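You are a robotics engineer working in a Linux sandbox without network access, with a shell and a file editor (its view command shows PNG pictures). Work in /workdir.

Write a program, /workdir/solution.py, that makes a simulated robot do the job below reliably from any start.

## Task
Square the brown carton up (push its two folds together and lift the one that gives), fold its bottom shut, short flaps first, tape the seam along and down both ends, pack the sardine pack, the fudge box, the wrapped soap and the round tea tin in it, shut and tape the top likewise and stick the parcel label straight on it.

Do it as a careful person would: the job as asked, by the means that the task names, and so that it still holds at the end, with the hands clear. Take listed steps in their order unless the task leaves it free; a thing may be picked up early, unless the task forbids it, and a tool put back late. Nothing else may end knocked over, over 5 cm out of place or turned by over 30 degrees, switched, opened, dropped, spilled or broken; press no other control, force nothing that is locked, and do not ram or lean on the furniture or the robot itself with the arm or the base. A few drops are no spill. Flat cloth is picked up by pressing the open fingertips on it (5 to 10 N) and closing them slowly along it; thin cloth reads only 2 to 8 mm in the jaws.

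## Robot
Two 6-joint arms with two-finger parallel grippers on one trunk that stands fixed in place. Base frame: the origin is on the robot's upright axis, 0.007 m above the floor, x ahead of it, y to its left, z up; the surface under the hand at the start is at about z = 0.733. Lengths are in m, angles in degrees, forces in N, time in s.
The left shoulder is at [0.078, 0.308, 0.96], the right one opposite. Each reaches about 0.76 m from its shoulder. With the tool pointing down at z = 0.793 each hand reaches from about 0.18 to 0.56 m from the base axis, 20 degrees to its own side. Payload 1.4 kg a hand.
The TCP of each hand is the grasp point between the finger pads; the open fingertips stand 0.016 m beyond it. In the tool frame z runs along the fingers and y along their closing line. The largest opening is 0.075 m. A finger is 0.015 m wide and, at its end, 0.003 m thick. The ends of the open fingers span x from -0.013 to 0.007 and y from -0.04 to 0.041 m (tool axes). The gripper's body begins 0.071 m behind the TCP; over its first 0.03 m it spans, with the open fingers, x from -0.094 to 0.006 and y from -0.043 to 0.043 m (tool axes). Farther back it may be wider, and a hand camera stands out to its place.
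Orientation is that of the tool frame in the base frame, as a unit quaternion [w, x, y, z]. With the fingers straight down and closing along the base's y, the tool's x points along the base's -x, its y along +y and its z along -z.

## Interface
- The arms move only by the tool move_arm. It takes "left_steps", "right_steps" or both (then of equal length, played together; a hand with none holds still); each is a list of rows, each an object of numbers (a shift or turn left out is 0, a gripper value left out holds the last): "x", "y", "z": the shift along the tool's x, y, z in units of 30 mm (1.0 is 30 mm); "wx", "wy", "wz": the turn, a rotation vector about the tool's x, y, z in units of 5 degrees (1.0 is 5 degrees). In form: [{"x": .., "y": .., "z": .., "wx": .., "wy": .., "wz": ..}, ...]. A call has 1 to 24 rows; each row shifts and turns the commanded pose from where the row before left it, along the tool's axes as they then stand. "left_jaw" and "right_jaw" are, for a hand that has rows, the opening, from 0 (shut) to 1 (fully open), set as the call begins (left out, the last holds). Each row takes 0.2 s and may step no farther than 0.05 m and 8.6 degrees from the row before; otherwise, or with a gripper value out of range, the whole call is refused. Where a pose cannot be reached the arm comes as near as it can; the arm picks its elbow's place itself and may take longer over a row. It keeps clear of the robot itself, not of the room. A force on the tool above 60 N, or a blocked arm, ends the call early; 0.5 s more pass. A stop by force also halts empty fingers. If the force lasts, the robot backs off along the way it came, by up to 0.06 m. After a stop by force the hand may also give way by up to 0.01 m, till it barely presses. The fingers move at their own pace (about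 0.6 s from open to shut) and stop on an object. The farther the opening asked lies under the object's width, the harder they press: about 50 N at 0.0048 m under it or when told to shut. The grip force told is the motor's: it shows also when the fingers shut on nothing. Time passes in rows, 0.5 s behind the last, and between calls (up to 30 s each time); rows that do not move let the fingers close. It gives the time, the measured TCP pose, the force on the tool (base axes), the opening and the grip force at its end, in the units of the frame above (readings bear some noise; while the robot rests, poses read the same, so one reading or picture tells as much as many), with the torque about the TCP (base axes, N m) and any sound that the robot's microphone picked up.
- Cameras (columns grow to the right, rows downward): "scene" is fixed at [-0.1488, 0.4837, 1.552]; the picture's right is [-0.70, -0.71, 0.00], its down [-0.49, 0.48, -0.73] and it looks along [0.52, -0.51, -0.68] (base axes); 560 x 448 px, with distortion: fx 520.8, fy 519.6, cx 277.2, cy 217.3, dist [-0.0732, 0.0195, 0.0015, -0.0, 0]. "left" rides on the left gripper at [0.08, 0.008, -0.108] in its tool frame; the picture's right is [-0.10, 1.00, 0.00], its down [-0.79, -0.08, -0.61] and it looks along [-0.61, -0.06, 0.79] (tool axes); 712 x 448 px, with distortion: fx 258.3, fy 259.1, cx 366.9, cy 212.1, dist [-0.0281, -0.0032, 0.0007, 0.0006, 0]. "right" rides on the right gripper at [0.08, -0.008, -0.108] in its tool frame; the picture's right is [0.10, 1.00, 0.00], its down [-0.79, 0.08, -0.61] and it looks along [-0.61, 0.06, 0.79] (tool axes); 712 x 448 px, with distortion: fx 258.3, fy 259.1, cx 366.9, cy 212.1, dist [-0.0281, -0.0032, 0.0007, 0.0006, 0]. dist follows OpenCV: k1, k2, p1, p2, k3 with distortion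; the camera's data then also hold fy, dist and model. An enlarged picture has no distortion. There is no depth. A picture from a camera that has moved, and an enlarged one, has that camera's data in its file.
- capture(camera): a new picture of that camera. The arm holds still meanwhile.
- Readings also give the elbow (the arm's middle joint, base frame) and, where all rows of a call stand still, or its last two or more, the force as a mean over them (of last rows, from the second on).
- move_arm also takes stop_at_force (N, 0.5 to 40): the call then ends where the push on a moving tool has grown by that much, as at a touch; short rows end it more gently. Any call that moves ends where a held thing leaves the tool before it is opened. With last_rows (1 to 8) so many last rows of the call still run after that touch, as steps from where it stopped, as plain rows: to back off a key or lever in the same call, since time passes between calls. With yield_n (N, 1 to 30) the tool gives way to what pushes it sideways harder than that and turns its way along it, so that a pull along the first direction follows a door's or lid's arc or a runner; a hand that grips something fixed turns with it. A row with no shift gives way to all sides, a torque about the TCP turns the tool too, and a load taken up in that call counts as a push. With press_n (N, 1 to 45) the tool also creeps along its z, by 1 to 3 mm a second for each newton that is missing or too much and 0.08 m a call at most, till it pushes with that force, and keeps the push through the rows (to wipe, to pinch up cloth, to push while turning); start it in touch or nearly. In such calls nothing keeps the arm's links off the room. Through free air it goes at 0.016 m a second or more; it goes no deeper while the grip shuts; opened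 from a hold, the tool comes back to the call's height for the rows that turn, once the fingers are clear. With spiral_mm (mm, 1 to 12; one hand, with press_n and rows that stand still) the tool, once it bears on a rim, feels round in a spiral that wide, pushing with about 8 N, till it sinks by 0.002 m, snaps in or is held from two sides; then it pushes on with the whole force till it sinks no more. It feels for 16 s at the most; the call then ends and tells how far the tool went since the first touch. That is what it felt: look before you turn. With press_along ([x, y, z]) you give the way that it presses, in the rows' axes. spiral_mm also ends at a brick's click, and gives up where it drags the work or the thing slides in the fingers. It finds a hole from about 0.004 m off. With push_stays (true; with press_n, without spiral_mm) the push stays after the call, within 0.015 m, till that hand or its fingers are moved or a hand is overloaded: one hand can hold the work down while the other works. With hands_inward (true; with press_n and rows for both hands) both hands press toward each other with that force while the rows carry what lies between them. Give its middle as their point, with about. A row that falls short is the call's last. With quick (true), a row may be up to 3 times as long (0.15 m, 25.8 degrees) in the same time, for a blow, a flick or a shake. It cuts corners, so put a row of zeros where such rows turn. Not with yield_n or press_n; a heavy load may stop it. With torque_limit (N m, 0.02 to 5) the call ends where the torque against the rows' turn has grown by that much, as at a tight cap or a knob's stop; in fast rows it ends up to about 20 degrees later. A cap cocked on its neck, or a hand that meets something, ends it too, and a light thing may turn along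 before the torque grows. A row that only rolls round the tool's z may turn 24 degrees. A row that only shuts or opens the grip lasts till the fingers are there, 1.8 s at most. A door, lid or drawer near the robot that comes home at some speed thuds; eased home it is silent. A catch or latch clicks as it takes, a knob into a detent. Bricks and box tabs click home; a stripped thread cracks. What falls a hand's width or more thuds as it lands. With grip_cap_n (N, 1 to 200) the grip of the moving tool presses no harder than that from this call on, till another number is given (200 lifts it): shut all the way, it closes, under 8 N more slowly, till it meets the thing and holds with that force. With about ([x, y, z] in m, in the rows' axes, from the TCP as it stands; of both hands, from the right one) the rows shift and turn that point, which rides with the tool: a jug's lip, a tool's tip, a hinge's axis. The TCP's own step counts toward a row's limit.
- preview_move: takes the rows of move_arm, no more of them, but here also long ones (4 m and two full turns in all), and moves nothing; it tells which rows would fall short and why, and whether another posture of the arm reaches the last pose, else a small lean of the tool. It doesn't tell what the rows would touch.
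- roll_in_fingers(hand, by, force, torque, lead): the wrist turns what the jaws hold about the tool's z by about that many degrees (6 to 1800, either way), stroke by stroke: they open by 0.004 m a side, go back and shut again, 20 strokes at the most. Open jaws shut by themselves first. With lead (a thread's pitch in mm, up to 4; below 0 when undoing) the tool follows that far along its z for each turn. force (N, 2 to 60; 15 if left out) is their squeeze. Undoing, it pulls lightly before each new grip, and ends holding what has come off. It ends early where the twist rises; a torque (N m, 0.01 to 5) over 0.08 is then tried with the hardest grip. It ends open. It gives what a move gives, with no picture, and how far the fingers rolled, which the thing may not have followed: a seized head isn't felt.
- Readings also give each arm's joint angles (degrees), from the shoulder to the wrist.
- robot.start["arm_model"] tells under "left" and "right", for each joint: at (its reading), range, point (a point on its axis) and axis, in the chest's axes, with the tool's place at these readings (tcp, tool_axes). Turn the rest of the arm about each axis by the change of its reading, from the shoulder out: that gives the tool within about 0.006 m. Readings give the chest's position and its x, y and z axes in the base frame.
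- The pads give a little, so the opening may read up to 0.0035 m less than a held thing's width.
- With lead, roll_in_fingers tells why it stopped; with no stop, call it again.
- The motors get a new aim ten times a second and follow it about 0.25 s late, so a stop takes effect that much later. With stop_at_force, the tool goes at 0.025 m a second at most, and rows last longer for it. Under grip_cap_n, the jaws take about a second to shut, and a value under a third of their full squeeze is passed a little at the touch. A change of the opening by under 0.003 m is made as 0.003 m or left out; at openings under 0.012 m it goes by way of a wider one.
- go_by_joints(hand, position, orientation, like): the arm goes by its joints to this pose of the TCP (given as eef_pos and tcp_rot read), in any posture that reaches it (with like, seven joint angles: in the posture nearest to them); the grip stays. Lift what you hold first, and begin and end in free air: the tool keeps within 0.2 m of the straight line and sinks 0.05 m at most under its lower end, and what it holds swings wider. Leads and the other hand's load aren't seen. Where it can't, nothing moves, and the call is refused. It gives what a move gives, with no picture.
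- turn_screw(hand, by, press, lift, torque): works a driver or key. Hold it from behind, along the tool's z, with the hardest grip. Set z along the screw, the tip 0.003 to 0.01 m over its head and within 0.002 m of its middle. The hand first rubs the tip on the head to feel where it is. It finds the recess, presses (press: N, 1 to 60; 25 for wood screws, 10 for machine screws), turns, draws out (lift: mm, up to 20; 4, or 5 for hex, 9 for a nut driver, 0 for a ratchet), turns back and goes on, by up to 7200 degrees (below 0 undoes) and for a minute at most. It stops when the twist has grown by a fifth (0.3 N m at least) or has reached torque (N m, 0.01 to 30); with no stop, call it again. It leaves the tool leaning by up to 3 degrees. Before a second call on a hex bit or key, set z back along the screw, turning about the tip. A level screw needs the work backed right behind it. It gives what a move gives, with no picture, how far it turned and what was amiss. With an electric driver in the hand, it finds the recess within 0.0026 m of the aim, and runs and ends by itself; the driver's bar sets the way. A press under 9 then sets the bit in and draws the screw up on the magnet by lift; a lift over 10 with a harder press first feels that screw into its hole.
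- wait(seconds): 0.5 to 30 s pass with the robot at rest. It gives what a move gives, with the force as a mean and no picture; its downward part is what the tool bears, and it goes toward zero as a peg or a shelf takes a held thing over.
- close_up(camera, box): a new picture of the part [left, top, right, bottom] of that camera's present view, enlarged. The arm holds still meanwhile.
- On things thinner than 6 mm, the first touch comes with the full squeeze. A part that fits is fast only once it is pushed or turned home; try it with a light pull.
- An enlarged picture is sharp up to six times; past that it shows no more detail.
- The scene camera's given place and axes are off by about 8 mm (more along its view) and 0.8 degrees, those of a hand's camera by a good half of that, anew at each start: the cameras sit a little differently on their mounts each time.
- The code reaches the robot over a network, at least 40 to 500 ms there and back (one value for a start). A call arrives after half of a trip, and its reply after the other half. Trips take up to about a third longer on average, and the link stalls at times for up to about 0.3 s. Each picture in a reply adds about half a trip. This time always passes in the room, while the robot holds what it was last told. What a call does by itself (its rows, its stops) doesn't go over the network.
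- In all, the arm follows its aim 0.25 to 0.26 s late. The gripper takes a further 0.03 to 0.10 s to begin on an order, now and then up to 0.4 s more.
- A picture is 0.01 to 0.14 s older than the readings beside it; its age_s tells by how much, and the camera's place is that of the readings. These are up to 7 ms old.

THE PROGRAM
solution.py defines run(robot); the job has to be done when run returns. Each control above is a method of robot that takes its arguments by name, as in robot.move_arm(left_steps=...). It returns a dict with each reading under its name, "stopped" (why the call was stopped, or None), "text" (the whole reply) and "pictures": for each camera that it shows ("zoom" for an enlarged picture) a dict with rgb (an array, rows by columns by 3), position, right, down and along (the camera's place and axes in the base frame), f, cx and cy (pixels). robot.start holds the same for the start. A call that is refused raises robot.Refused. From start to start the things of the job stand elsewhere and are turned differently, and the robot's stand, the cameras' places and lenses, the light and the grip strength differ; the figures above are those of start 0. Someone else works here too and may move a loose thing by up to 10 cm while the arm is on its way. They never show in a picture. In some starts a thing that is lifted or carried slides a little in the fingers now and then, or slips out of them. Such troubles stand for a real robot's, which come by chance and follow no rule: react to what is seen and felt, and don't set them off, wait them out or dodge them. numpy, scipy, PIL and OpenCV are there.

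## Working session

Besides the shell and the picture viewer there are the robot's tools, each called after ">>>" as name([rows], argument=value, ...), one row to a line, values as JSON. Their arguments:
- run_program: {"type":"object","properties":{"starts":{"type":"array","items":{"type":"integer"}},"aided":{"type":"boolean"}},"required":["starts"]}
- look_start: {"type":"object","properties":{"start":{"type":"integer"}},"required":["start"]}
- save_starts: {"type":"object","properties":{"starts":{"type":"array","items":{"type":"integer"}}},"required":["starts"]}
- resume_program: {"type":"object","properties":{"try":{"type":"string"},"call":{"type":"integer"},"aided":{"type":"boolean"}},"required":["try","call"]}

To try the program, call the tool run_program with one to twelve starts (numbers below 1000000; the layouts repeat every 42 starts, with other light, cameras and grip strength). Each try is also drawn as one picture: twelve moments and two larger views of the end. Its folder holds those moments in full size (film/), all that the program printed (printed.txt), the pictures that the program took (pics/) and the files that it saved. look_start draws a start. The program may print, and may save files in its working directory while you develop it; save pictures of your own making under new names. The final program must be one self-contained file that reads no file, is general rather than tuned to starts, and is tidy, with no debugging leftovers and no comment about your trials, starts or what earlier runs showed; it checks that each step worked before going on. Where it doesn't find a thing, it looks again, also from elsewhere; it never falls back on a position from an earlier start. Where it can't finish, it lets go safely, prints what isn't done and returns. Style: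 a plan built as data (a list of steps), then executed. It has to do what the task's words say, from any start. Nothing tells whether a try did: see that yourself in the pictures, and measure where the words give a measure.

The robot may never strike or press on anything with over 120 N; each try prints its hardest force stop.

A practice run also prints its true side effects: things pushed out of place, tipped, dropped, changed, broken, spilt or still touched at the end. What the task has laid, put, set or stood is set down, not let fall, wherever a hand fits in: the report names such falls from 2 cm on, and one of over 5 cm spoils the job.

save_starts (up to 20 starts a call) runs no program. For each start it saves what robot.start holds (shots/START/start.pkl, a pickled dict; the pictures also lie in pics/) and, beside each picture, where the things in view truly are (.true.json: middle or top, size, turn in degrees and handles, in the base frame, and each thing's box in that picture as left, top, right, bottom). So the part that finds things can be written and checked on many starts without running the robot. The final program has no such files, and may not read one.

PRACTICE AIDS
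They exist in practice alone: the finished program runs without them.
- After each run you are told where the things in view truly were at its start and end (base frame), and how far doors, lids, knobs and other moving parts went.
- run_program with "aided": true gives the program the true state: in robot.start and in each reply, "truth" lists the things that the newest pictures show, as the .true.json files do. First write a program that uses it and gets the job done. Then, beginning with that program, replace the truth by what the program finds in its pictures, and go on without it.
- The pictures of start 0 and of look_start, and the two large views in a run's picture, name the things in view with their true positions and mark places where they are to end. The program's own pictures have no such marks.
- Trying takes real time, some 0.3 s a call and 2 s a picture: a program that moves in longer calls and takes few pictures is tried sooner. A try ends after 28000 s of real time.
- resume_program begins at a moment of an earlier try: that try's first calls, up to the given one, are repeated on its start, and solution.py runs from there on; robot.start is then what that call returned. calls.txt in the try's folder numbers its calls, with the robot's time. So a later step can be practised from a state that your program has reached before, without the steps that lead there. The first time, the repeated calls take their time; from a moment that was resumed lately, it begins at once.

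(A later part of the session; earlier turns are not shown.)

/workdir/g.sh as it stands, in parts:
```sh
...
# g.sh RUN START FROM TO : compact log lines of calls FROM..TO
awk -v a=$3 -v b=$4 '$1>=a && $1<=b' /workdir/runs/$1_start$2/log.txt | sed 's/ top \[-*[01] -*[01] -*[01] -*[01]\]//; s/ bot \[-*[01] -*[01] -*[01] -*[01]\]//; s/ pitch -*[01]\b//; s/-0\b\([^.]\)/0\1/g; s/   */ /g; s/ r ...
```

>>> run_program(starts=[2,44,86,128,3,45], aided=true)

```text
start 2: the program ran to its end; ended at 578 s after 349 calls; force stops 0; side effects: none; picture: runs/098_start2/film.png
truly, at the start (base frame, m): brown carton middle [0.299, -0.274, 0.742], turned -106.0 degrees; sardine pack middle [0.385, 0.076, 0.753], turned 143.0 degrees; brown carton inside top [0.256, -0.262, 0.829], turned -106.0 degrees; fudge box middle [0.291, -0.024, 0.759], turned -29.0 degrees; wrapped soap middle [0.435, -0.055, 0.754], turned -154.0 degrees; round tea tin middle [0.533, 0.146, 0.761], turned 78.0 degrees; parcel label middle [0.547, -0.093, 0.816], turned -105.0 degrees; brown carton front top flap middle [0.389, -0.3, 0.742], turned to 0.0 degrees (shut 90.0, open 0.0); brown carton left wall middle [0.309, -0.24, 0.749], turned to 2.0 degrees (shut 90.0, open 0.0); brown carton left top flap middle [0.395, -0.265, 0.749], turned to 0.0 degrees (shut 90.0, open 0.0); brown carton back wall middle [0.252, -0.437, 0.752], turned to 178.0 degrees (shut 90.0, open 0.0); brown carton back top flap middle [0.342, -0.463, 0.752], turned to 0.0 degrees (shut 90.0, open 0.0); brown carton front bottom flap middle [0.209, -0.248, 0.742], turned to 0.0 degrees (shut 90.0, open 0.0); brown carton left bottom flap middle [0.222, -0.215, 0.749], turned to 0.0 degrees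 (shut 90.0, open 0.0); brown carton back bottom flap middle [0.161, -0.411, 0.752], turned to 0.0 degrees (shut 90.0, open 0.0); blue tape gun middle [0.307, -0.659, 0.77], turned -17.0 degrees
truly, at the end (base frame, m): brown carton middle [0.283, -0.226, 0.877], turned -62.0 degrees; sardine pack middle [0.385, 0.076, 0.753], turned 143.0 degrees; brown carton inside top [0.359, -0.186, 0.922], turned -62.0 degrees; fudge box middle [0.302, 0.025, 0.759], turned -45.0 degrees; wrapped soap middle [0.449, 0.127, 0.754], turned -44.0 degrees; round tea tin middle [0.533, 0.146, 0.761], turned 78.0 degrees; parcel label middle [0.548, -0.092, 0.816], turned -105.0 degrees; brown carton left bottom flap middle [0.313, -0.127, 0.967], turned to -1.0 degrees (shut 90.0, open 0.0); brown carton front bottom flap middle [0.283, -0.226, 0.971], turned to 1.0 degrees (shut 90.0, open 0.0); brown carton right bottom flap middle [0.424, -0.343, 0.967], turned to 0.1 degrees (shut 90.0, open 0.0); brown carton left wall middle [0.313, -0.128, 0.877], turned to 55.3 degrees (shut 90.0, open 0.0); brown carton back bottom flap middle [0.454, -0.245, 0.971], turned to 0.5 degrees (shut 90.0, open 0.0); brown carton left top flap middle [0.313, -0.13, 0.787], turned to 3.9 degrees (shut 90.0, open 0.0); brown carton right wall middle [0.425, -0.344, 0.877], turned to 55.3 degrees (shut 90.0, open 0.0); brown carton back wall middle [0.455, -0.245, 0.877], turned to 124.7 degrees (shut 90.0, open 0.0); brown carton front top flap middle [0.282, -0.226, 0.783], turned to -0.3 degrees (shut 90.0, open 0.0)
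truly, parts that move: brown carton front top flap turns from 90 (shut) to 0 (open) degrees: 0 at the start, -0.3 to 0.7 on the way, -0.3 at the end; brown carton left wall turns from 90 (shut) to 0 (open) degrees: 2 at the start, 2 to 100.5 on the way, 55.3 at the end; brown carton left top flap turns from 90 (shut) to 0 (open) degrees: 0 at the start, -0.1 to 15 on the way, 3.9 at the end; brown carton back wall turns from 90 (shut) to 0 (open) degrees: 178 at the start, 79.5 to 178 on the way, 124.7 at the end; brown carton back top flap turns from 90 (shut) to 0 (open) degrees: 0 at the start, -1 to 0.2 on the way, -1 at the end; brown carton front bottom flap turns from 90 (shut) to 0 (open) degrees: 0 at the start, 0 to 1.2 on the way, 1 at the end; brown carton left bottom flap turns from 90 (shut) to 0 (open) degrees: 0 at the start, -7.7 to 0 on the way, -1 at the end; brown carton back bottom flap turns from 90 (shut) to 0 (open) degrees: 0 at the start, -15.5 to 11.1 on the way, 0.5 at the end
Could not open the carton and stand it up: the carton did not open.
Could not open the carton and stand it up: the carton did not open.

start 44: the program ran to its end; ended at 532 s after 370 calls; force stops 0; side effects: none; picture: runs/098_start44/film.png
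truly, at the start (base frame, m): brown carton middle [0.299, -0.274, 0.742], turned -106.0 degrees; sardine pack middle [0.385, 0.076, 0.753], turned 143.0 degrees; brown carton inside top [0.256, -0.262, 0.829], turned -106.0 degrees; fudge box middle [0.291, -0.024, 0.759], turned -29.0 degrees; wrapped soap middle [0.435, -0.055, 0.754], turned -154.0 degrees; round tea tin middle [0.533, 0.146, 0.761], turned 79.0 degrees; parcel label middle [0.547, -0.092, 0.816], turned -105.0 degrees; brown carton left wall middle [0.309, -0.24, 0.749], turned to 2.0 degrees (shut 90.0, open 0.0); brown carton left bottom flap middle [0.222, -0.215, 0.749], turned to 0.0 degrees (shut 90.0, open 0.0); brown carton front bottom flap middle [0.209, -0.248, 0.742], turned to 0.0 degrees (shut 90.0, open 0.0); brown carton back wall middle [0.252, -0.437, 0.752], turned to 178.0 degrees (shut 90.0, open 0.0); brown carton left top flap middle [0.395, -0.265, 0.749], turned to 0.0 degrees (shut 90.0, open 0.0); brown carton front top flap middle [0.389, -0.3, 0.742], turned to 0.0 degrees (shut 90.0, open 0.0); brown carton back bottom flap middle [0.162, -0.411, 0.752], turned to 0.0 degrees (shut 90.0, open 0.0); brown carton back top flap middle [0.342, -0.463, 0.752], turned to 0.0 degrees (shut 90.0, open 0.0); brown carton right wall middle [0.242, -0.471, 0.745], turned to 2.0 degrees (shut 90.0, open 0.0)
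truly, at the end (base frame, m): brown carton middle [0.28, -0.249, 0.877], turned -62.0 degrees; sardine pack middle [0.385, 0.076, 0.753], turned 143.0 degrees; brown carton inside top [0.357, -0.209, 0.922], turned -62.0 degrees; fudge box middle [0.274, 0.026, 0.759], turned 45.0 degrees; wrapped soap middle [0.447, 0.13, 0.754], turned 136.0 degrees; round tea tin middle [0.533, 0.146, 0.761], turned 79.0 degrees; parcel label middle [0.547, -0.092, 0.816], turned -105.0 degrees; brown carton front bottom flap middle [0.281, -0.249, 0.971], turned to 1.2 degrees (shut 90.0, open 0.0); brown carton left bottom flap middle [0.311, -0.141, 0.967], turned to -1.1 degrees (shut 90.0, open 0.0); brown carton back bottom flap middle [0.453, -0.251, 0.971], turned to 0.6 degrees (shut 90.0, open 0.0); brown carton right bottom flap middle [0.422, -0.358, 0.967], turned to 0.1 degrees (shut 90.0, open 0.0); brown carton left wall middle [0.311, -0.142, 0.877], turned to 61.0 degrees (shut 90.0, open 0.0); brown carton right wall middle [0.422, -0.358, 0.877], turned to 61.0 degrees (shut 90.0, open 0.0); brown carton back wall middle [0.453, -0.251, 0.877], turned to 119.0 degrees (shut 90.0, open 0.0); brown carton left top flap middle [0.311, -0.143, 0.787], turned to 1.5 degrees (shut 90.0, open 0.0); brown carton front top flap middle [0.281, -0.249, 0.783], turned to 1.0 degrees (shut 90.0, open 0.0)
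truly, parts that move: brown carton left wall turns from 90 (shut) to 0 (open) degrees: 2 at the start, 2 to 106.5 on the way, 61 at the end; brown carton left bottom flap turns from 90 (shut) to 0 (open) degrees: 0 at the start, -3.7 to 0 on the way, -1.1 at the end; brown carton front bottom flap turns from 90 (shut) to 0 (open) degrees: 0 at the start, 0 to 1.2 on the way, 1.2 at the end; brown carton back wall turns from 90 (shut) to 0 (open) degrees: 178 at the start, 73.5 to 178 on the way, 119 at the end; brown carton left top flap turns from 90 (shut) to 0 (open) degrees: 0 at the start, -0.1 to 6.2 on the way, 1.5 at the end; brown carton front top flap turns from 90 (shut) to 0 (open) degrees: 0 at the start, -0.1 to 1.3 on the way, 1 at the end; brown carton back bottom flap turns from 90 (shut) to 0 (open) degrees: 0 at the start, -16.8 to 10.8 on the way, 0.6 at the end; brown carton back top flap turns from 90 (shut) to 0 (open) degrees: 0 at the start, -0.8 to 0 on the way, -0.8 at the end
Could not open the carton and stand it up: the carton did not open.
Could not open the carton and stand it up: the carton did not open.

start 86: the program ran to its end; ended at 520 s after 346 calls; force stops 0; side effects: none; picture: runs/098_start86/film.png
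truly, at the start (base frame, m): brown carton middle [0.299, -0.274, 0.742], turned -106.0 degrees; sardine pack middle [0.385, 0.076, 0.753], turned 143.0 degrees; brown carton inside top [0.256, -0.262, 0.829], turned -106.0 degrees; fudge box middle [0.291, -0.024, 0.759], turned -29.0 degrees; wrapped soap middle [0.435, -0.055, 0.754], turned -154.0 degrees; round tea tin middle [0.533, 0.146, 0.761], turned 78.0 degrees; parcel label middle [0.547, -0.093, 0.816], turned -105.0 degrees; brown carton left wall middle [0.309, -0.24, 0.749], turned to 2.0 degrees (shut 90.0, open 0.0); brown carton left bottom flap middle [0.222, -0.215, 0.749], turned to 0.0 degrees (shut 90.0, open 0.0); brown carton left top flap middle [0.395, -0.265, 0.749], turned to 0.0 degrees (shut 90.0, open 0.0); brown carton front bottom flap middle [0.209, -0.248, 0.742], turned to 0.0 degrees (shut 90.0, open 0.0); brown carton front top flap middle [0.389, -0.3, 0.742], turned to 0.0 degrees (shut 90.0, open 0.0); brown carton back wall middle [0.252, -0.437, 0.752], turned to 178.0 degrees (shut 90.0, open 0.0); brown carton back bottom flap middle [0.161, -0.411, 0.752], turned to 0.0 degrees (shut 90.0, open 0.0); brown carton back top flap middle [0.342, -0.463, 0.752], turned to 0.0 degrees (shut 90.0, open 0.0); label feeder middle [0.573, -0.099, 0.778], turned -105.0 degrees
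truly, at the end (base frame, m): brown carton middle [0.309, -0.253, 0.742], turned -101.0 degrees; sardine pack middle [0.385, 0.076, 0.753], turned 143.0 degrees; brown carton inside top [0.265, -0.244, 0.829], turned -101.0 degrees; fudge box middle [0.274, 0.029, 0.759], turned 45.0 degrees; wrapped soap middle [0.445, 0.126, 0.754], turned 135.0 degrees; round tea tin middle [0.533, 0.146, 0.761], turned 78.0 degrees; parcel label middle [0.547, -0.093, 0.816], turned -105.0 degrees; brown carton left wall middle [0.316, -0.218, 0.749], turned to 2.0 degrees (shut 90.0, open 0.0); brown carton left top flap middle [0.404, -0.235, 0.749], turned to 0.0 degrees (shut 90.0, open 0.0); brown carton left bottom flap middle [0.227, -0.201, 0.749], turned to 0.1 degrees (shut 90.0, open 0.0); brown carton front top flap middle [0.401, -0.27, 0.743], turned to 0.3 degrees (shut 90.0, open 0.0); brown carton front bottom flap middle [0.217, -0.235, 0.743], turned to 0.2 degrees (shut 90.0, open 0.0); label feeder middle [0.573, -0.099, 0.778], turned -105.0 degrees; brown carton back bottom flap middle [0.186, -0.402, 0.752], turned to 0.2 degrees (shut 90.0, open 0.0); brown carton back wall middle [0.278, -0.42, 0.752], turned to 178.0 degrees (shut 90.0, open 0.0); brown carton back top flap middle [0.37, -0.437, 0.752], turned to 0.1 degrees (shut 90.0, open 0.0)
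truly, parts that move: brown carton left wall turns from 90 (shut) to 0 (open) degrees: 2 at the start, 2 to 17 on the way, 2 at the end; brown carton left bottom flap turns from 90 (shut) to 0 (open) degrees: 0 at the start, -8.1 to 0.1 on the way, 0.1 at the end; brown carton left top flap turns from 90 (shut) to 0 (open) degrees: 0 at the start, 0 to 0.2 on the way, 0 at the end; brown carton front bottom flap turns from 90 (shut) to 0 (open) degrees: 0 at the start, 0 to 0.8 on the way, 0.2 at the end; brown carton front top flap turns from 90 (shut) to 0 (open) degrees: 0 at the start, 0 to 0.3 on the way, 0.3 at the end; brown carton back wall turns from 90 (shut) to 0 (open) degrees: 178 at the start, 163 to 178 on the way, 178 at the end; brown carton back bottom flap turns from 90 (shut) to 0 (open) degrees: 0 at the start, 0 to 4.8 on the way, 0.2 at the end; brown carton back top flap turns from 90 (shut) to 0 (open) degrees: 0 at the start, -0.2 to 0.2 on the way, 0.1 at the end
Could not open the carton and stand it up: the carton did not open.
Could not open the carton and stand it up: the right hand was held up.
Could not open the carton and stand it up: the carton did not open.
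Could not open the carton and stand it up: the carton did not open.

start 128: the program ran to its end; ended at 477 s after 331 calls; force stops 0; side effects: none; picture: runs/098_start128/film.png
truly, at the start (base frame, m): brown carton middle [0.299, -0.274, 0.742], turned -106.0 degrees; sardine pack middle [0.385, 0.076, 0.753], turned 143.0 degrees; brown carton inside top [0.256, -0.262, 0.829], turned -106.0 degrees; fudge box middle [0.291, -0.024, 0.759], turned -29.0 degrees; wrapped soap middle [0.435, -0.055, 0.754], turned -154.0 degrees; round tea tin middle [0.533, 0.146, 0.761], turned 78.0 degrees; parcel label middle [0.547, -0.093, 0.816], turned -105.0 degrees; brown carton left wall middle [0.309, -0.24, 0.749], turned to 2.0 degrees (shut 90.0, open 0.0); brown carton left bottom flap middle [0.222, -0.215, 0.749], turned to 0.0 degrees (shut 90.0, open 0.0); brown carton front bottom flap middle [0.209, -0.248, 0.742], turned to 0.0 degrees (shut 90.0, open 0.0); brown carton left top flap middle [0.395, -0.265, 0.749], turned to 0.0 degrees (shut 90.0, open 0.0); brown carton front top flap middle [0.389, -0.3, 0.742], turned to 0.0 degrees (shut 90.0, open 0.0); brown carton back wall middle [0.252, -0.437, 0.752], turned to 178.0 degrees (shut 90.0, open 0.0); brown carton back bottom flap middle [0.161, -0.411, 0.752], turned to 0.0 degrees (shut 90.0, open 0.0); brown carton back top flap middle [0.342, -0.463, 0.752], turned to 0.0 degrees (shut 90.0, open 0.0); label feeder middle [0.573, -0.099, 0.778], turned -105.0 degrees
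truly, at the end (base frame, m): brown carton middle [0.332, -0.241, 0.742], turned -105.0 degrees; sardine pack middle [0.385, 0.076, 0.753], turned 143.0 degrees; brown carton inside top [0.289, -0.229, 0.829], turned -105.0 degrees; fudge box middle [0.3, 0.027, 0.759], turned -46.0 degrees; wrapped soap middle [0.447, 0.124, 0.754], turned 135.0 degrees; round tea tin middle [0.533, 0.146, 0.761], turned 78.0 degrees; parcel label middle [0.547, -0.093, 0.816], turned -105.0 degrees; brown carton left wall middle [0.341, -0.207, 0.749], turned to 2.0 degrees (shut 90.0, open 0.0); brown carton left top flap middle [0.428, -0.231, 0.749], turned to 0.1 degrees (shut 90.0, open 0.0); brown carton left bottom flap middle [0.254, -0.183, 0.75], turned to -0.6 degrees (shut 90.0, open 0.0); label feeder middle [0.573, -0.099, 0.778], turned -105.0 degrees; brown carton front top flap middle [0.422, -0.265, 0.743], turned to 0.2 degrees (shut 90.0, open 0.0); brown carton front bottom flap middle [0.241, -0.216, 0.743], turned to 0.4 degrees (shut 90.0, open 0.0); brown carton back bottom flap middle [0.196, -0.38, 0.752], turned to 0.0 degrees (shut 90.0, open 0.0); brown carton back wall middle [0.287, -0.404, 0.752], turned to 178.0 degrees (shut 90.0, open 0.0); brown carton back top flap middle [0.377, -0.429, 0.752], turned to 0.1 degrees (shut 90.0, open 0.0)
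truly, parts that move: brown carton left wall turns from 90 (shut) to 0 (open) degrees: 2 at the start, 2 to 17 on the way, 2 at the end; brown carton left bottom flap turns from 90 (shut) to 0 (open) degrees: 0 at the start, -4.9 to 0 on the way, -0.6 at the end; brown carton front bottom flap turns from 90 (shut) to 0 (open) degrees: 0 at the start, 0 to 0.6 on the way, 0.4 at the end; brown carton left top flap turns from 90 (shut) to 0 (open) degrees: 0 at the start, 0 to 0.2 on the way, 0.1 at the end; brown carton front top flap turns from 90 (shut) to 0 (open) degrees: 0 at the start, 0 to 0.2 on the way, 0.2 at the end; brown carton back wall turns from 90 (shut) to 0 (open) degrees: 178 at the start, 163 to 178 on the way, 178 at the end; brown carton back bottom flap turns from 90 (shut) to 0 (open) degrees: 0 at the start, 0 to 1.7 on the way, 0 at the end; brown carton back top flap turns from 90 (shut) to 0 (open) degrees: 0 at the start, 0 to 0.4 on the way, 0.1 at the end
Could not lay the flat carton handy: the jaws missed the wrapped soap.
Could not open the carton and stand it up: the carton did not open.
Could not open the carton and stand it up: the carton did not open.
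Could not open the carton and stand it up: the carton did not open.

start 3: the program ran to its end; ended at 814 s after 484 calls; force stops 0; side effects: none; picture: runs/098_start3/film.png
truly, at the start (base frame, m): brown carton middle [0.308, -0.283, 0.743], turned -82.0 degrees; sardine pack middle [0.36, 0.131, 0.754], turned 136.0 degrees; brown carton inside top [0.264, -0.289, 0.83], turned -82.0 degrees; fudge box middle [0.373, -0.08, 0.759], turned -121.0 degrees; wrapped soap middle [0.287, -0.016, 0.755], turned 72.0 degrees; round tea tin middle [0.508, 0.089, 0.76], turned -80.0 degrees; parcel label middle [0.537, -0.078, 0.816], turned -112.0 degrees; brown carton left bottom flap middle [0.214, -0.26, 0.75], turned to 0.0 degrees (shut 90.0, open 0.0); brown carton front bottom flap middle [0.215, -0.295, 0.743], turned to 0.0 degrees (shut 90.0, open 0.0); brown carton left wall middle [0.303, -0.248, 0.75], turned to 2.0 degrees (shut 90.0, open 0.0); brown carton back bottom flap middle [0.238, -0.464, 0.753], turned to 0.0 degrees (shut 90.0, open 0.0); brown carton left top flap middle [0.392, -0.236, 0.75], turned to 0.0 degrees (shut 90.0, open 0.0); brown carton back wall middle [0.331, -0.451, 0.753], turned to 178.0 degrees (shut 90.0, open 0.0); brown carton front top flap middle [0.401, -0.27, 0.743], turned to 0.0 degrees (shut 90.0, open 0.0); brown carton right bottom flap middle [0.247, -0.498, 0.746], turned to -0.0 degrees (shut 90.0, open 0.0); brown carton right wall middle [0.336, -0.486, 0.746], turned to 2.0 degrees (shut 90.0, open 0.0)
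truly, at the end (base frame, m): brown carton middle [0.361, -0.239, 0.743], turned -91.0 degrees; sardine pack middle [0.36, 0.131, 0.754], turned 136.0 degrees; brown carton inside top [0.317, -0.238, 0.83], turned -91.0 degrees; fudge box middle [0.298, 0.072, 0.759], turned -44.0 degrees; wrapped soap middle [0.424, 0.049, 0.755], turned 45.0 degrees; round tea tin middle [0.508, 0.089, 0.76], turned -80.0 degrees; parcel label middle [0.538, -0.076, 0.816], turned -113.0 degrees; brown carton left bottom flap middle [0.272, -0.202, 0.749], turned to 0.3 degrees (shut 90.0, open 0.0); brown carton front bottom flap middle [0.267, -0.237, 0.743], turned to -0.0 degrees (shut 90.0, open 0.0); brown carton left wall middle [0.362, -0.204, 0.75], turned to 2.0 degrees (shut 90.0, open 0.0); brown carton left top flap middle [0.452, -0.207, 0.75], turned to 0.3 degrees (shut 90.0, open 0.0); brown carton front top flap middle [0.455, -0.242, 0.743], turned to 0.0 degrees (shut 90.0, open 0.0); brown carton back bottom flap middle [0.263, -0.407, 0.753], turned to 0.2 degrees (shut 90.0, open 0.0); brown carton back wall middle [0.357, -0.409, 0.753], turned to 178.0 degrees (shut 90.0, open 0.0); brown carton right bottom flap middle [0.266, -0.442, 0.746], turned to 0.1 degrees (shut 90.0, open 0.0); brown carton right wall middle [0.356, -0.445, 0.746], turned to 2.0 degrees (shut 90.0, open 0.0)
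truly, parts that move: brown carton left bottom flap turns from 90 (shut) to 0 (open) degrees: 0 at the start, 0 to 0.4 on the way, 0.3 at the end; brown carton front bottom flap turns from 90 (shut) to 0 (open) degrees: 0 at the start, 0 to 0.1 on the way, -0 at the end; brown carton left wall turns from 90 (shut) to 0 (open) degrees: 2 at the start, 2 to 2 on the way, 2 at the end; brown carton back bottom flap turns from 90 (shut) to 0 (open) degrees: 0 at the start, 0 to 0.4 on the way, 0.2 at the end; brown carton left top flap turns from 90 (shut) to 0 (open) degrees: 0 at the start, 0 to 0.4 on the way, 0.3 at the end; brown carton back wall turns from 90 (shut) to 0 (open) degrees: 178 at the start, 178 to 178 on the way, 178 at the end; brown carton front top flap turns from 90 (shut) to 0 (open) degrees: 0 at the start, -0.1 to 0.1 on the way, 0 at the end; brown carton right bottom flap turns from 90 (shut) to 0 (open) degrees: -0 at the start, -0.1 to 0.1 on the way, 0.1 at the end
Could not lay the flat carton handy: the right hand was held up.
Could not lay the flat carton handy: the jaws missed the wrapped soap.
Could not lay the flat carton handy: the right hand was held up.
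Could not lay the flat carton handy: the right hand was held up.

start 45: the program ran to its end; ended at 418 s after 214 calls; force stops 0; side effects: none; picture: runs/098_start45/film.png
truly, at the start (base frame, m): brown carton middle [0.308, -0.283, 0.743], turned -82.0 degrees; sardine pack middle [0.36, 0.131, 0.754], turned 136.0 degrees; brown carton inside top [0.264, -0.289, 0.83], turned -82.0 degrees; fudge box middle [0.373, -0.08, 0.759], turned -121.0 degrees; wrapped soap middle [0.287, -0.016, 0.755], turned 72.0 degrees; round tea tin middle [0.508, 0.089, 0.76], turned -80.0 degrees; parcel label middle [0.537, -0.078, 0.816], turned -112.0 degrees; brown carton left bottom flap middle [0.214, -0.26, 0.75], turned to 0.0 degrees (shut 90.0, open 0.0); brown carton front bottom flap middle [0.215, -0.295, 0.743], turned to 0.0 degrees (shut 90.0, open 0.0); brown carton left wall middle [0.303, -0.248, 0.75], turned to 2.0 degrees (shut 90.0, open 0.0); brown carton back bottom flap middle [0.238, -0.464, 0.753], turned to 0.0 degrees (shut 90.0, open 0.0); brown carton left top flap middle [0.392, -0.236, 0.75], turned to 0.0 degrees (shut 90.0, open 0.0); brown carton back wall middle [0.331, -0.451, 0.753], turned to 178.0 degrees (shut 90.0, open 0.0); brown carton front top flap middle [0.401, -0.27, 0.743], turned to 0.0 degrees (shut 90.0, open 0.0); brown carton back top flap middle [0.424, -0.438, 0.753], turned to 0.0 degrees (shut 90.0, open 0.0); label feeder middle [0.561, -0.087, 0.779], turned -112.0 degrees
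truly, at the end (base frame, m): brown carton middle [0.264, -0.252, 0.878], turned -31.0 degrees; sardine pack middle [0.36, 0.131, 0.754], turned 136.0 degrees; brown carton inside top [0.309, -0.178, 0.922], turned -31.0 degrees; fudge box middle [0.441, 0.027, 0.759], turned -44.0 degrees; wrapped soap middle [0.297, 0.048, 0.755], turned 136.0 degrees; round tea tin middle [0.508, 0.089, 0.76], turned -80.0 degrees; parcel label middle [0.537, -0.078, 0.816], turned -112.0 degrees; brown carton front bottom flap middle [0.265, -0.252, 0.971], turned to 1.1 degrees (shut 90.0, open 0.0); brown carton left bottom flap middle [0.233, -0.143, 0.968], turned to -1.2 degrees (shut 90.0, open 0.0); brown carton back bottom flap middle [0.413, -0.158, 0.971], turned to -4.0 degrees (shut 90.0, open 0.0); brown carton right bottom flap middle [0.442, -0.269, 0.968], turned to 0.8 degrees (shut 90.0, open 0.0); brown carton left wall middle [0.234, -0.144, 0.878], turned to 61.9 degrees (shut 90.0, open 0.0); brown carton back wall middle [0.411, -0.161, 0.878], turned to 118.1 degrees (shut 90.0, open 0.0); brown carton right wall middle [0.442, -0.269, 0.878], turned to 61.9 degrees (shut 90.0, open 0.0); brown carton left top flap middle [0.234, -0.144, 0.788], turned to 1.3 degrees (shut 90.0, open 0.0); brown carton front top flap middle [0.265, -0.251, 0.784], turned to 1.6 degrees (shut 90.0, open 0.0)
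truly, parts that move: brown carton left bottom flap turns from 90 (shut) to 0 (open) degrees: 0 at the start, -1.7 to 0 on the way, -1.2 at the end; brown carton front bottom flap turns from 90 (shut) to 0 (open) degrees: 0 at the start, 0 to 5.3 on the way, 1.1 at the end; brown carton left wall turns from 90 (shut) to 0 (open) degrees: 2 at the start, 2 to 104.3 on the way, 61.9 at the end; brown carton back bottom flap turns from 90 (shut) to 0 (open) degrees: 0 at the start, -17.2 to 5.6 on the way, -4 at the end; brown carton left top flap turns from 90 (shut) to 0 (open) degrees: 0 at the start, 0 to 2.9 on the way, 1.3 at the end; brown carton back wall turns from 90 (shut) to 0 (open) degrees: 178 at the start, 75.7 to 178 on the way, 118.1 at the end; brown carton front top flap turns from 90 (shut) to 0 (open) degrees: 0 at the start, 0 to 1.6 on the way, 1.6 at the end; brown carton back top flap turns from 90 (shut) to 0 (open) degrees: 0 at the start, 0 to 0.1 on the way, 0.1 at the end
```

```bash
cd /workdir; cat t/inj.txt | cut -c1-250; for s in 86 128 44; do echo "== $s"; grep -E "^ *[0-9]+ +\([2-6],? |folds|FAILED" runs/098_start$s/log.txt | sed 's/ top .*//; s/TRUE//' | cut -c1-150; done
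```

```text
STEP 1 lay the flat carton handy 71 []
Could not lay the flat carton handy: injected.
Could not lay the flat carton handy: injected.
Could not lay the flat carton handy: injected.
Could not lay the flat carton handy: injected.
Could not lay the flat carton handy: injected.
Could not lay the flat carton handy: injected.
STEP 2 open the carton and stand it up 66 []
Could not open the carton and stand it up: injected.
Could not open the carton and stand it up: injected.
Could not open the carton and stand it up: injected.
Could not open the carton and stand it up: injected.
Could not open the carton and stand it up: injected.
STEP 3 square the carton 25 []
Could not square the carton: injected.
Could not square the carton: injected.
Could not square the carton: injected.
Could not square the carton: injected.
Could not square the carton: injected.
STEP 4 crease the short bottom flaps 26 []
Could not crease the short bottom flaps: injected.
Could not crease the short bottom flaps: injected.
Could not crease the short bottom flaps: injected.
Could not crease the short bottom flaps: injected.
STEP 5 fold the short bottom flaps 23 []
Could not fold the short bottom flaps: injected.
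Could not fold the short bottom flaps: injected.
Could not fold the short bottom flaps: injected.
Could not fold the short bottom flaps: injected.
Could not fold the short bottom flaps: injected.
STEP 6 fold the long bottom flaps 66 []
Could not fold the long bottom flaps: injected.
Could not fold the long bottom flaps: injected.
Could not fold the long bottom flaps: injected.
Could not fold the long bottom flaps: injected.
Could not fold the long bottom flaps: injected.
Could not fold the long bottom flaps: injected.
STEP 7 set the carton handy for taping 18 []
Could not set the carton handy for taping: injected.
Could not set the carton handy for taping: injected.
Could not set the carton handy for taping: injected.
Could not set the carton handy for taping: injected.
Could not set the carton handy for taping: injected.
STEP 8 tape the bottom 122 []
Could not tape the bottom: injected.
Could not tape the bottom: injected.
Could not tape the bottom: the right hand lacks reach or room.
Could not tape the bottom: the right hand lacks reach or room.
Could not tape the bottom: the right hand lacks reach or room.
    25 True GAVE UP [('tape', 'lay_tape', 'injected'), ('tape', 'take_gun', 'the right hand lacks reach or room'), ('tape', 'take_gun', 'the right hand lacks reach or room')]
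Could not tape the bottom: injected.
Could not tape the bottom: injected.
Could not tape the bottom: injected.
Could not tape the bottom: injected.
Could not tape the bottom: the right hand lacks reach or room.
Could not tape the bottom: the right hand lacks reach or room.
Could not tape the bottom: the right hand lacks reach or room.
    122 True GAVE UP [('tape', 'lookout', 'injected'), ('tape', 'take_gun', 'the right hand lacks reach or room'), ('tape', 'take_gun', 'the right hand lacks reach or room')]
STEP 9 put the tape gun back 12 []
Could not put the tape gun back: injected.
Could not put the tape gun back: injected.
Could not put the tape gun back: injected.
Could not put the tape gun back: injected.
Could not put the tape gun back: injected.
STEP 10 turn the carton over 25 []
Could not turn the carton over: injected.
Could not turn the carton over: injected.
Could not turn the carton over: injected.
Could not turn the carton over: injected.
Could not turn the carton over: injected.
Could not turn the carton over: injected.
STEP 11 pack the sardine pack 33 []
Could not pack the sardine pack: injected.
Could not pack the sardine pack: injected.
Could not pack the sardine pack: injected.
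Could not pack the sardine pack: injected.
Could not pack the sardine pack: the right hand lacks reach or room.
Could not pack the sardine pack: the right hand lacks reach or room.
Could not pack the sardine pack: the right hand lacks reach or room.
    25 True GAVE UP [('pack', 'put', 'injected'), ('pack', 'bring_near', 'the right hand lacks reach or room'), ('pack', 'bring_near', 'the right hand lacks reach or room')]
Could not pack the sardine pack: injected.
STEP 12 pack the fudge box 31 []
Could not pack the fudge box: injected.
Could not pack the fudge box: injected.
Could not pack the fudge box: injected.
Could not pack the fudge box: injected.
Could not pack the fudge box: injected.
Could not pack the fudge box: injected.
STEP 13 pack the wrapped soap 29 []
Could not pack the wrapped soap: injected.
Could not pack the wrapped soap: injected.
Could not pack the wrapped soap: injected.
Could not pack the wrapped soap: injected.
Could not pack the wrapped soap: injected.
Could not pack the wrapped soap: the right hand lacks reach or room.
Could not pack the wrapped soap: the right hand lacks reach or room.
Could not pack the wrapped soap: the right hand lacks reach or room.
    27 False GAVE UP [('pack', 'put', 'injected'), ('pack', 'bring_near', 'the right hand lacks reach or room'), ('pack', 'bring_near', 'the right hand lacks reach or room')]
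Could not pack the wrapped soap: injected.
STEP 14 pack the tea tin 31 []
Could not pack the tea tin: injected.
Could not pack the tea tin: injected.
Could not pack the tea tin: injected.
Could not pack the tea tin: injected.
Could not pack the tea tin: injected.
Could not pack the tea tin: injected.
STEP 15 set the carton handy for folding 0 []
STEP 16 crease the short top flaps 26 []
Could not crease the short top flaps: injected.
Could not crease the short top flaps: injected.
Could not crease the short top flaps: injected.
Could not crease the short top flaps: injected.
Could not crease the short top flaps: injected.
Could not crease the short top flaps: injected.
STEP 17 fold the short top flaps 24 []
Could not fold the short top flaps: injected.
Could not fold the short top flaps: injected.
Could not fold the short top flaps: injected.
Could not fold the short top flaps: injected.
STEP 18 fold the long top flaps 66 []
Could not fold the long top flaps: injected.
Could not fold the long top flaps: injected.
Could not fold the long top flaps: injected.
Could not fold the long top flaps: injected.
Could not fold the long top flaps: injected.
Could not fold the long top flaps: injected.
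STEP 19 set the carton handy for taping 16 []
Could not set the carton handy for taping: injected.
Could not set the carton handy for taping: injected.
Could not set the carton handy for taping: injected.
Could not set the carton handy for taping: injected.
STEP 20 tape the top 123 []
Could not tape the top: injected.
Could not set the carton handy for taping: the right hand lacks reach or room.
Could not set the carton handy for taping: the right hand lacks reach or room.
Could not set the carton handy for taping: the right hand lacks reach or room.
Could not set the carton handy for taping: the right hand lacks reach or room.
    34 True GAVE UP [('tape', 'lay_tape', 'injected'), ('set_for_taping', 'set_handy', 'the right hand lacks reach or room'), ('set_for_taping', 'set_handy', 'the right hand lacks reach or room')]
Could not tape the top: injected.
Could not tape the top: injected.
Could not set the carton handy for taping: the right hand lacks reach or room.
    79 True  [('tape', 'lay_tape', 'injected'), ('set_for_taping', 'set_handy', 'the right hand lacks reach or room')]
Could not tape the top: injected.
Could not tape the top: injected.
STEP 21 put the tape gun back 12 []
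Could not put the tape gun back: injected.
Could not put the tape gun back: injected.
Could not put the tape gun back: injected.
Could not put the tape gun back: injected.
Could not put the tape gun back: injected.
STEP 22 take the label 13 []
Could not take the label: injected.
Could not take the label: injected.
Could not take the label: injected.
Could not take the label: injected.
Could not take the label: injected.
STEP 23 lay the label on the carton 28 []
Could not lay the label on the carton: injected.
Could not lay the label on the carton: injected.
Could not lay the label on the carton: injected.
Could not lay the label on the carton: injected.
Could not lay the label on the carton: injected.
Could not lay the label on the carton: injected.
STEP 24 press the label down 62 []
Could not press the label down: injected.
Could not press the label down: injected.
Could not press the label down: injected.
Could not press the label down: injected.
Could not press the label down: injected.
== 86
126    folds ((l 0.1) (r 1.3))
145     (2 11.9 411 (([109 -11 3] [-4 -13 -4]) ([-302 3 3] [4 10 0])))  [332 -206 88] yaw 71 roll 90 pitch 0 c 2
146     (3 17 411 (([106 -13 4] [-6 -17 -3]) ([-299 4 31] [6 16 -3])))  [332 -206 88] yaw 70 roll 90 pitch 0 c 11
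147     (4 16.5 407 (([107 -13 3] [-5 -16 -3]) ([-295 4 52] [5 14 -1])))  [330 -206 90] yaw 70 roll 89 pitch 0 c 17
148     (5 12 324 (([78 3 8] [-0 -2 2]) ([-239 18 105] [-0 -1 1])))  [306 -239 93] yaw 73 roll 90 pitch 2 c 2
149     (6 8 326 (([91 -5 6] [-0 -1 -1]) ([-214 14 137] [2 1 -2])))  [307 -235 88] yaw 73 roll 90 pitch 0 c 2
162 FAILED open_up the carton did not open (open_up:350 break_open:232)
188    folds ((l 0.1) (r 1.8))
206     (2 14 405 (([103 -13 5] [-3 -16 -4]) ([-300 -24 5] [3 13 1])))  [305 -249 88] yaw 72 roll 90 pitch 0 c 2
207     (3 20 403 (([102 -13 6] [-4 -21 -4]) ([-295 -24 34] [5 18 -2])))  [305 -249 88] yaw 72 roll 90 pitch 0 c 12
208     (4 18 401 (([103 -13 6] [-4 -18 -4]) ([-291 -24 55] [4 16 -0])))  [305 -248 90] yaw 72 roll 89 pitch 0 c 17
209 FAILED open_up the right hand was held up (open_up:350 break_open:219 push_folds:181 move:182 play:169)
252    folds ((l 0.1) (r 1.2))
272     (2 16.1 412 (([106 -13 4] [-5 -16 -3]) ([-303 2 3] [5 15 0])))  [340 -209 88] yaw 71 roll 90 pitch 0 c 2
273     (3 23 411 (([104 -14 5] [-8 -21 -2]) ([-298 4 35] [8 21 -4])))  [340 -209 88] yaw 71 roll 90 pitch 0 c 12
274     (4 19.5 407 (([106 -14 4] [-6 -18 -3]) ([-295 4 52] [5 16 -1])))  [339 -208 90] yaw 71 roll 89 pitch 0 c 17
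275     (5 15 408 (([108 -14 3] [-4 -13 -3]) ([-294 4 68] [4 12 3])))  [332 -197 102] yaw 72 roll 83 pitch -3 c 13
283 FAILED open_up the carton did not open (open_up:350 break_open:232)
309    folds ((l 0.1) (r 1.2))
327     (2 18.2 405 (([105 -9 4] [-5 -18 -3]) ([-297 -8 4] [5 17 1])))  [326 -233 88] yaw 74 roll 90 pitch 0 c 2
328     (3 26 404 (([102 -9 5] [-7 -24 -3]) ([-291 -6 36] [7 24 -4])))  [325 -233 88] yaw 74 roll 90 pitch 0 c 12
329     (4 21 401 (([104 -9 3] [-6 -19 -3]) ([-288 -7 57] [5 18 -1])))  [324 -231 92] yaw 74 roll 89 pitch -1 c 16
330     (5 16.5 402 (([106 -9 2] [-4 -14 -3]) ([-285 -7 82] [4 14 2])))  [314 -218 106] yaw 75 roll 80 pitch -5 c 12
331     (6 9.93 308 (([87 7 1] [0 0 1]) ([-194 9 142] [0 -1 -1])))  [309 -255 92] yaw 79 roll 90 pitch 2 c 2
343 FAILED open_up the carton did not open (open_up:350 break_open:232)
== 128
86 FAILED lay_handy the jaws missed the wrapped soap (lay_handy:153 make_room:180 shift_aside:170 take:118)
158    folds ((l 0.1) (r 1.1))
177     (2 11.9 409 (([105 -11 2] [-4 -13 -4]) ([-304 2 1] [3 10 1])))  [342 -205 86] yaw 72 roll 90 pitch 0 c 2
178     (3 17 409 (([100 -10 3] [-5 -16 -3]) ([-304 2 29] [5 16 -2])))  [341 -208 86] yaw 72 roll 90 pitch 0 c 10
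179     (4 16.5 406 (([102 -10 2] [-5 -15 -3]) ([-298 2 51] [4 15 -2])))  [339 -208 88] yaw 72 roll 89 pitch 0 c 17
180     (5 12 335 (([80 3 6] [-1 -3 1]) ([-248 15 97] [-1 -1 3])))  [326 -232 91] yaw 75 roll 90 pitch 2 c 2
181     (6 8 325 (([88 -1 4] [-0 -0 -1]) ([-216 14 136] [1 0 -2])))  [322 -234 87] yaw 75 roll 90 pitch 0 c 2
193 FAILED open_up the carton did not open (open_up:350 break_open:232)
236    folds ((l 0.2) (r 0.9))
256     (2 14 410 (([104 -10 2] [-4 -15 -4]) ([-305 1 2] [4 13 1])))  [347 -195 87] yaw 74 roll 90 pitch 0 c 2
257     (3 20 410 (([101 -12 3] [-6 -19 -3]) ([-302 2 29] [6 19 -2])))  [347 -196 87] yaw 73 roll 90 pitch 0 c 11
258     (4 18 406 (([102 -12 2] [-5 -17 -3]) ([-297 2 50] [4 16 -2])))  [346 -195 88] yaw 73 roll 89 pitch 0 c 17
259     (5 13.5 407 (([104 -12 1] [-4 -12 -4]) ([-296 1 69] [4 12 1])))  [339 -185 100] yaw 74 roll 83 pitch -3 c 13
267 FAILED open_up the carton did not open (open_up:350 break_open:232)
293    folds ((l 0.2) (r 1.3))
312     (2 16.1 403 (([101 -11 4] [-3 -16 -3]) ([-299 -6 3] [4 15 1])))  [338 -220 87] yaw 74 roll 90 pitch 0 c 2
313     (3 23 403 (([99 -13 6] [-5 -21 -2]) ([-295 -4 33] [6 22 -4])))  [339 -221 87] yaw 74 roll 90 pitch 0 c 12
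314     (4 19.5 400 (([100 -13 4] [-4 -17 -2]) ([-292 -5 55] [5 17 -2])))  [339 -220 89] yaw 74 roll 90 pitch -1 c 17
315     (5 15 402 (([103 -13 7] [-2 -14 -5]) ([-291 -5 75] [3 14 4])))  [334 -212 99] yaw 74 roll 85 pitch -4 c 13
316     (6 9.29 307 (([85 -8 7] [0 0 -0]) ([-198 9 139] [0 -1 -2])))  [332 -241 87] yaw 75 roll 90 pitch 0 c 2
328 FAILED open_up the carton did not open (open_up:350 break_open:232)
== 44
146    folds ((l 0.2) (r 1.5))
165     (2 11.9 403 (([105 -13 2] [-2 -13 -3]) ([-299 -9 4] [2 11 1])))  [329 -186 87] yaw 80 roll 90 pitch 0 c 2
166     (3 17 402 (([102 -11 2] [-2 -17 -3]) ([-296 -9 30] [3 16 -2])))  [328 -188 87] yaw 81 roll 90 pitch 0 c 11
167     (4 16.5 401 (([103 -11 1] [-2 -16 -3]) ([-291 -10 55] [2 15 -1])))  [327 -186 90] yaw 81 roll 90 pitch -1 c 17
168     (5 12 403 (([105 -11 2] [-1 -12 -5]) ([-290 -9 80] [2 12 5])))  [322 -179 101] yaw 81 roll 85 pitch -4 c 14
169     (6 8 316 (([92 -6 0] [0 -1 0]) ([-198 4 141] [-0 -2 -1])))  [319 -210 88] yaw 82 roll 90 pitch 0 c 2
181 FAILED open_up the carton did not open (open_up:350 break_open:232)
224    folds ((l 0.1) (r 1.3))
243     (2 14 409 (([107 -11 2] [-4 -14 -3]) ([-302 0 4] [3 12 0])))  [335 -200 88] yaw 76 roll 90 pitch 0 c 2
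244     (3 20 409 (([103 -16 3] [-5 -19 -3]) ([-300 0 29] [5 18 -2])))  [338 -203 88] yaw 75 roll 90 pitch 0 c 10
245     (4 18 405 (([104 -16 3] [-5 -17 -3]) ([-294 -0 51] [3 15 -1])))  [338 -203 88] yaw 75 roll 90 pitch 0 c 17
246     (5 13.5 407 (([107 -16 6] [-3 -12 -4]) ([-295 -1 69] [2 11 3])))  [334 -195 98] yaw 76 roll 86 pitch -3 c 14
254 FAILED open_up the carton did not open (open_up:350 break_open:232)
280    folds ((l 0.1) (r 1.4))
299     (2 16.1 403 (([103 -12 4] [-3 -15 -2]) ([-298 -7 4] [3 15 1])))  [332 -208 87] yaw 77 roll 90 pitch 0 c 2
300     (3 23 403 (([101 -12 5] [-4 -21 -2]) ([-293 -6 34] [5 21 -3])))  [331 -209 88] yaw 77 roll 90 pitch 0 c 12
301     (4 19.5 400 (([103 -12 4] [-3 -17 -2]) ([-289 -7 57] [3 17 -0])))  [332 -208 90] yaw 77 roll 90 pitch -1 c 17
302     (5 15 403 (([105 -12 5] [-2 -13 -4]) ([-289 -7 77] [2 13 5])))  [329 -200 99] yaw 77 roll 87 pitch -5 c 14
303     (6 9.29 390 (([114 -13 0] [-1 -8 -3]) ([-257 -18 124] [1 10 1])))  [312 -179 124] yaw 83 roll 71 pitch -2 c 24
```

```bash
cd /workdir; grep -n "TRUNK\|POLE" p/*.py | cut -c1-220; cat p/survey.py | sed -n 1,137p
```

```text
p/arms.py:26:POLE = np.outer([-0.09, -0.04, 0.02], Z)
p/arms.py:27:TRUNK = [Solid(pose([0, 0, 0.82]), (0.165, 0.42, 0.036)), Solid(pose([-0.05, 0, 1.2]), (0.05, 0.1, 0.4))]
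p/arms.py:132:    return np.min([distance(centres, solid) for solid in TRUNK], 0) - radii
p/harness.py:45:    P,o,w,inner=outline(view,eye,solids,TRUNK[:1],0.008)
p/planner.py:89:        for others, size in ((upper, 0.045), (SHOULDER[side] + POLE, 0.062)):
p/planner.py:97:                mine, others = mine[..., big, :], np.vstack([others, SHOULDER[other] + POLE])
p/planner.py:98:                reach, sizes = (r + 0.008 * (r > 0.033) for r in (radii[big], np.r_[sizes, [0.056] * len(POLE)]))
p/survey.py:19:        return sum(held, TRUNK[:1] + self.solids(*but))
from planner import *

# ---------------------------------------------------------------- finding the things

BENCH = (0.12, 0.92, -0.95, 0.6)
SEEN = 0.3


class Surveyor(Planner):
    """Finds the things, and uses the flat carton to true up the arms and the cameras."""

    def __init__(self, robot):
        super().__init__(robot)
        self.home, self.free = {}, None

    def blockers(self, *but):
        """All that may hide something from a camera, besides the arms."""
        held = [moved(self.hand(side), shape(load.name, load.thing)) for side, load in self.load.items() if load.name not in (None, *but)]
        return sum(held, TRUNK[:1] + self.solids(*but))

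    def look(self, cameras=CAMERAS, around=None):
        return [self.view(self.shoot(camera, around)) for camera in cameras]

    def calibration_poses(self, side, middle, count):
        """Postures that see the flat carton and between them tell most about the arm's trim."""
        poses = viewpoints(side, middle, (0.3, 0.38, 0.46), (40, 52, 64, 78))
        Q, margin = self.arms[side].inverse(poses)
        Q = Q[(margin > 10) & (np.abs(Q[:, 4]) < 1.2) & (poses[:, 2, 3] > self.table + 0.16) & (poses[:, 0, 3] > 0.15)]
        Q = Q[self.cramp(side, Q, Stage(None, OPEN, self.solids(), other=self.joints(OTHER[side])), 0.05).max(-1) == 0]
        Q = Q[::len(Q) // 150 + 1]
        effects = np.array([trim_effect(Shot(side, None, {side: q}, None), self.trim) / np.repeat([0.002, 0.006], 3)[:, None] for q in Q])
        known, chosen = np.diag(TRIM_SPREAD ** -2), []
        for _ in range(count if len(Q) else 0):
            options = known + np.swapaxes(effects, 1, 2) @ effects
            n = np.argmax(np.linalg.slogdet(options)[1])
            known, effects[n] = options[n], 0
            chosen.append(Q[n])
        return chosen

    def solve_trim(self, shots):
        """Set the trim, the flat carton's pose and the table's height so that the shots agree. Gives the share that do."""
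        carton, first_table = self.things["carton"], self.table
        for spans in ((45, 20, 12, 6, 4), (12, 6, 4)):
            solids, measures = shape("carton", carton), []
            for shot in shots:
                view = self.view(shot)
                view.doubt = np.linalg.cholesky(view.doubt @ view.doubt.T + np.diag(np.repeat([0.008, 0.02], 3) ** 2))
                result = fit([view], lambda _: solids, [0], [1], self.blockers("carton"), spans=spans)
                peek("fit", "carton", [view], result.eyes, solids, result.match) if len(spans) == 3 else None  #D
                if result.match > 0.55 and result.count > 50:
                    firmness = result.grasp[0] + np.linalg.inv(view.doubt @ view.doubt.T)
                    measures.append((shot, inv(carton.pose) @ result.eyes[0], np.linalg.inv(firmness) + np.diag(np.repeat([0.001, 0.003], 3) ** 2)))
            if len(measures) < len(shots) / 2:
                return 0.0
            scales = [np.linalg.inv(np.linalg.cholesky(doubt)) for _, _, doubt in measures]

            def placed(v):
                return pose(carton.pose[:3, 3] + v[-4:-1], rot(Z, v[-1]) @ carton.pose[:3, :3])

            def misses(v):
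                rows = np.array([S @ offset(trimmed_eye(shot, v), placed(v) @ eye) for S, (shot, eye, _) in zip(scales, measures)])
                return np.r_[v[:-4] / TRIM_SPREAD, (rows / (1 + (rows ** 2).sum(1, keepdims=True) / 12) ** 0.35).ravel()]

            solution = least_squares(misses, np.r_[self.trim, np.zeros(4)], x_scale=np.r_[TRIM_SPREAD, 0.01, 0.01, 0.01, 1], ftol=1e-3)
            self.set_trim(solution.x[:-4], np.linalg.inv(solution.jac[:, :-4].T @ solution.jac[:, :-4]))
            self.table += solution.x[-2]
            self.things["carton"] = carton = carton._replace(pose=placed(solution.x))
        self.things["leaflet"] = Thing(pose((self.table - first_table) * Z) @ self.things["leaflet"].pose)
        log("trim", mm(self.trim), "table", mm(self.table), "chi", (solution.fun[len(TRIM_SPREAD):].reshape(-1, 6) ** 2).sum(1).round(), len(shots))  #D
        return ((solution.fun[len(TRIM_SPREAD):].reshape(-1, 6) ** 2).sum(1) < 12).sum() / len(shots)

    def overview(self, attempt):
        """Raise both hands, look over the bench, and give the three shots."""
        target = np.array([0.45, (-0.2, -0.35, -0.05)[attempt % 3], self.table])
        for side in SIDES:
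            self.lookout(side, target, 0.55, 0.25 - 0.1 * (attempt % 2))
        shots = [self.shoot(camera) for camera in CAMERAS]
        for shot in shots:
            self.greys[shot.camera].append(View(shot.picture, pose(), None).grey)
        return shots

    def calibrate(self, attempt):
        self.set_trim(0 * TRIM_SPREAD, np.diag(TRIM_SPREAD ** 2))
        self.things, self.aim = {}, {side: self.joints(side) for side in SIDES}
        shots = self.overview(attempt)
        views = [self.view(shot) for shot in shots]
        seen = search("carton", views, stances("carton", self.table), BENCH, self.blockers(), lift=0.008)
        peek("seen", self, "carton", views, seen)  #D
        level, B = stances("carton", self.table)[0], seen.thing.pose
        carton = level._replace(pose=pose(B[:3, 3], rot(Z, heading(B[:3, 0])) @ level.pose[:3, :3]))
        around = corners(shape("carton", carton))
        stand = search_leaflet(views, around[:, 2].min(), around.mean(0), self.blockers())
        peek("seen", self, "leaflet", views, stand)  #D
        if min(seen.score, stand.score) < SEEN:
            raise Failed("the flat carton or its leaflet is not in sight")
        self.table, self.things = around[:, 2].min(), {"carton": carton, "leaflet": stand.thing}
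        shots.append(self.shoot("scene", around))
        for side in SIDES:
            rest = self.arms[side].forward(self.aim[side])
            left = self.calibration_poses(side, around.mean(0), 8)
            while left:
                q = left.pop(int(np.argmin(np.linalg.norm(left - self.aim[side], axis=1))))
                self.go(side, self.arms[side].forward(q))
                shots.append(self.shoot(side))
                self.greys[side].append(View(shots[-1].picture, pose(), None).grey)
            self.go(side, rest)
        shots += [self.shoot("scene", around), self.shoot("left")]
        if self.solve_trim(shots) < 0.75:
            raise Failed("the pictures of the flat carton disagree")
        self.aim = {side: self.aim[side] + self.arms[side].offsets for side in SIDES}
        self.survey([self.view(shot) for shot in shots[:3] + shots[3::2]])

    def survey(self, views):
        """Find all the things, and take the part of the table that they span as the room to work in."""
        self.things["leaflet"] = refit("leaflet", views, self.things["leaflet"], self.blockers("leaflet")).thing
        for name in ("feeder", "tape gun", *GOODS):
            seen = search(name, views[:3] + views[4:-1], stances(name, self.table), BENCH, self.blockers(name))
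            seen = refit(name, views, seen.thing, self.blockers(name), spans=(12, 6, 4))
            peek("seen", self, name, views, seen)  #D
            self.things[name] = seen.thing if seen.score > SEEN else self.hunt(name)
            for view in views:
                view.shares.clear()
        self.home = dict(self.things)
        feet = corners([solid for solid in self.solids() if solid.colour])
        self.free = cv2.convexHull(feet[feet[:, 2] < self.table + 0.02, :2].astype(np.float32))[:, 0].astype(float)

    def hunt(self, name):
        """Look for a thing all over the bench, from one place after another."""
        for y in (0.1, -0.6, -0.25, 0.35):
            side = SIDES[y < 0]
            self.lookout(side, np.array([0.42, y, self.table]), 0.4, -1)
            views = self.look((side, "scene"))
            seen = search(name, views, stances(name, self.table), BENCH, self.blockers(name))
            peek("seen", self, name, views, seen)  #D
            if seen.score > SEEN:
                return seen.thing
        raise Failed(f"the {name} is nowhere in sight")
```

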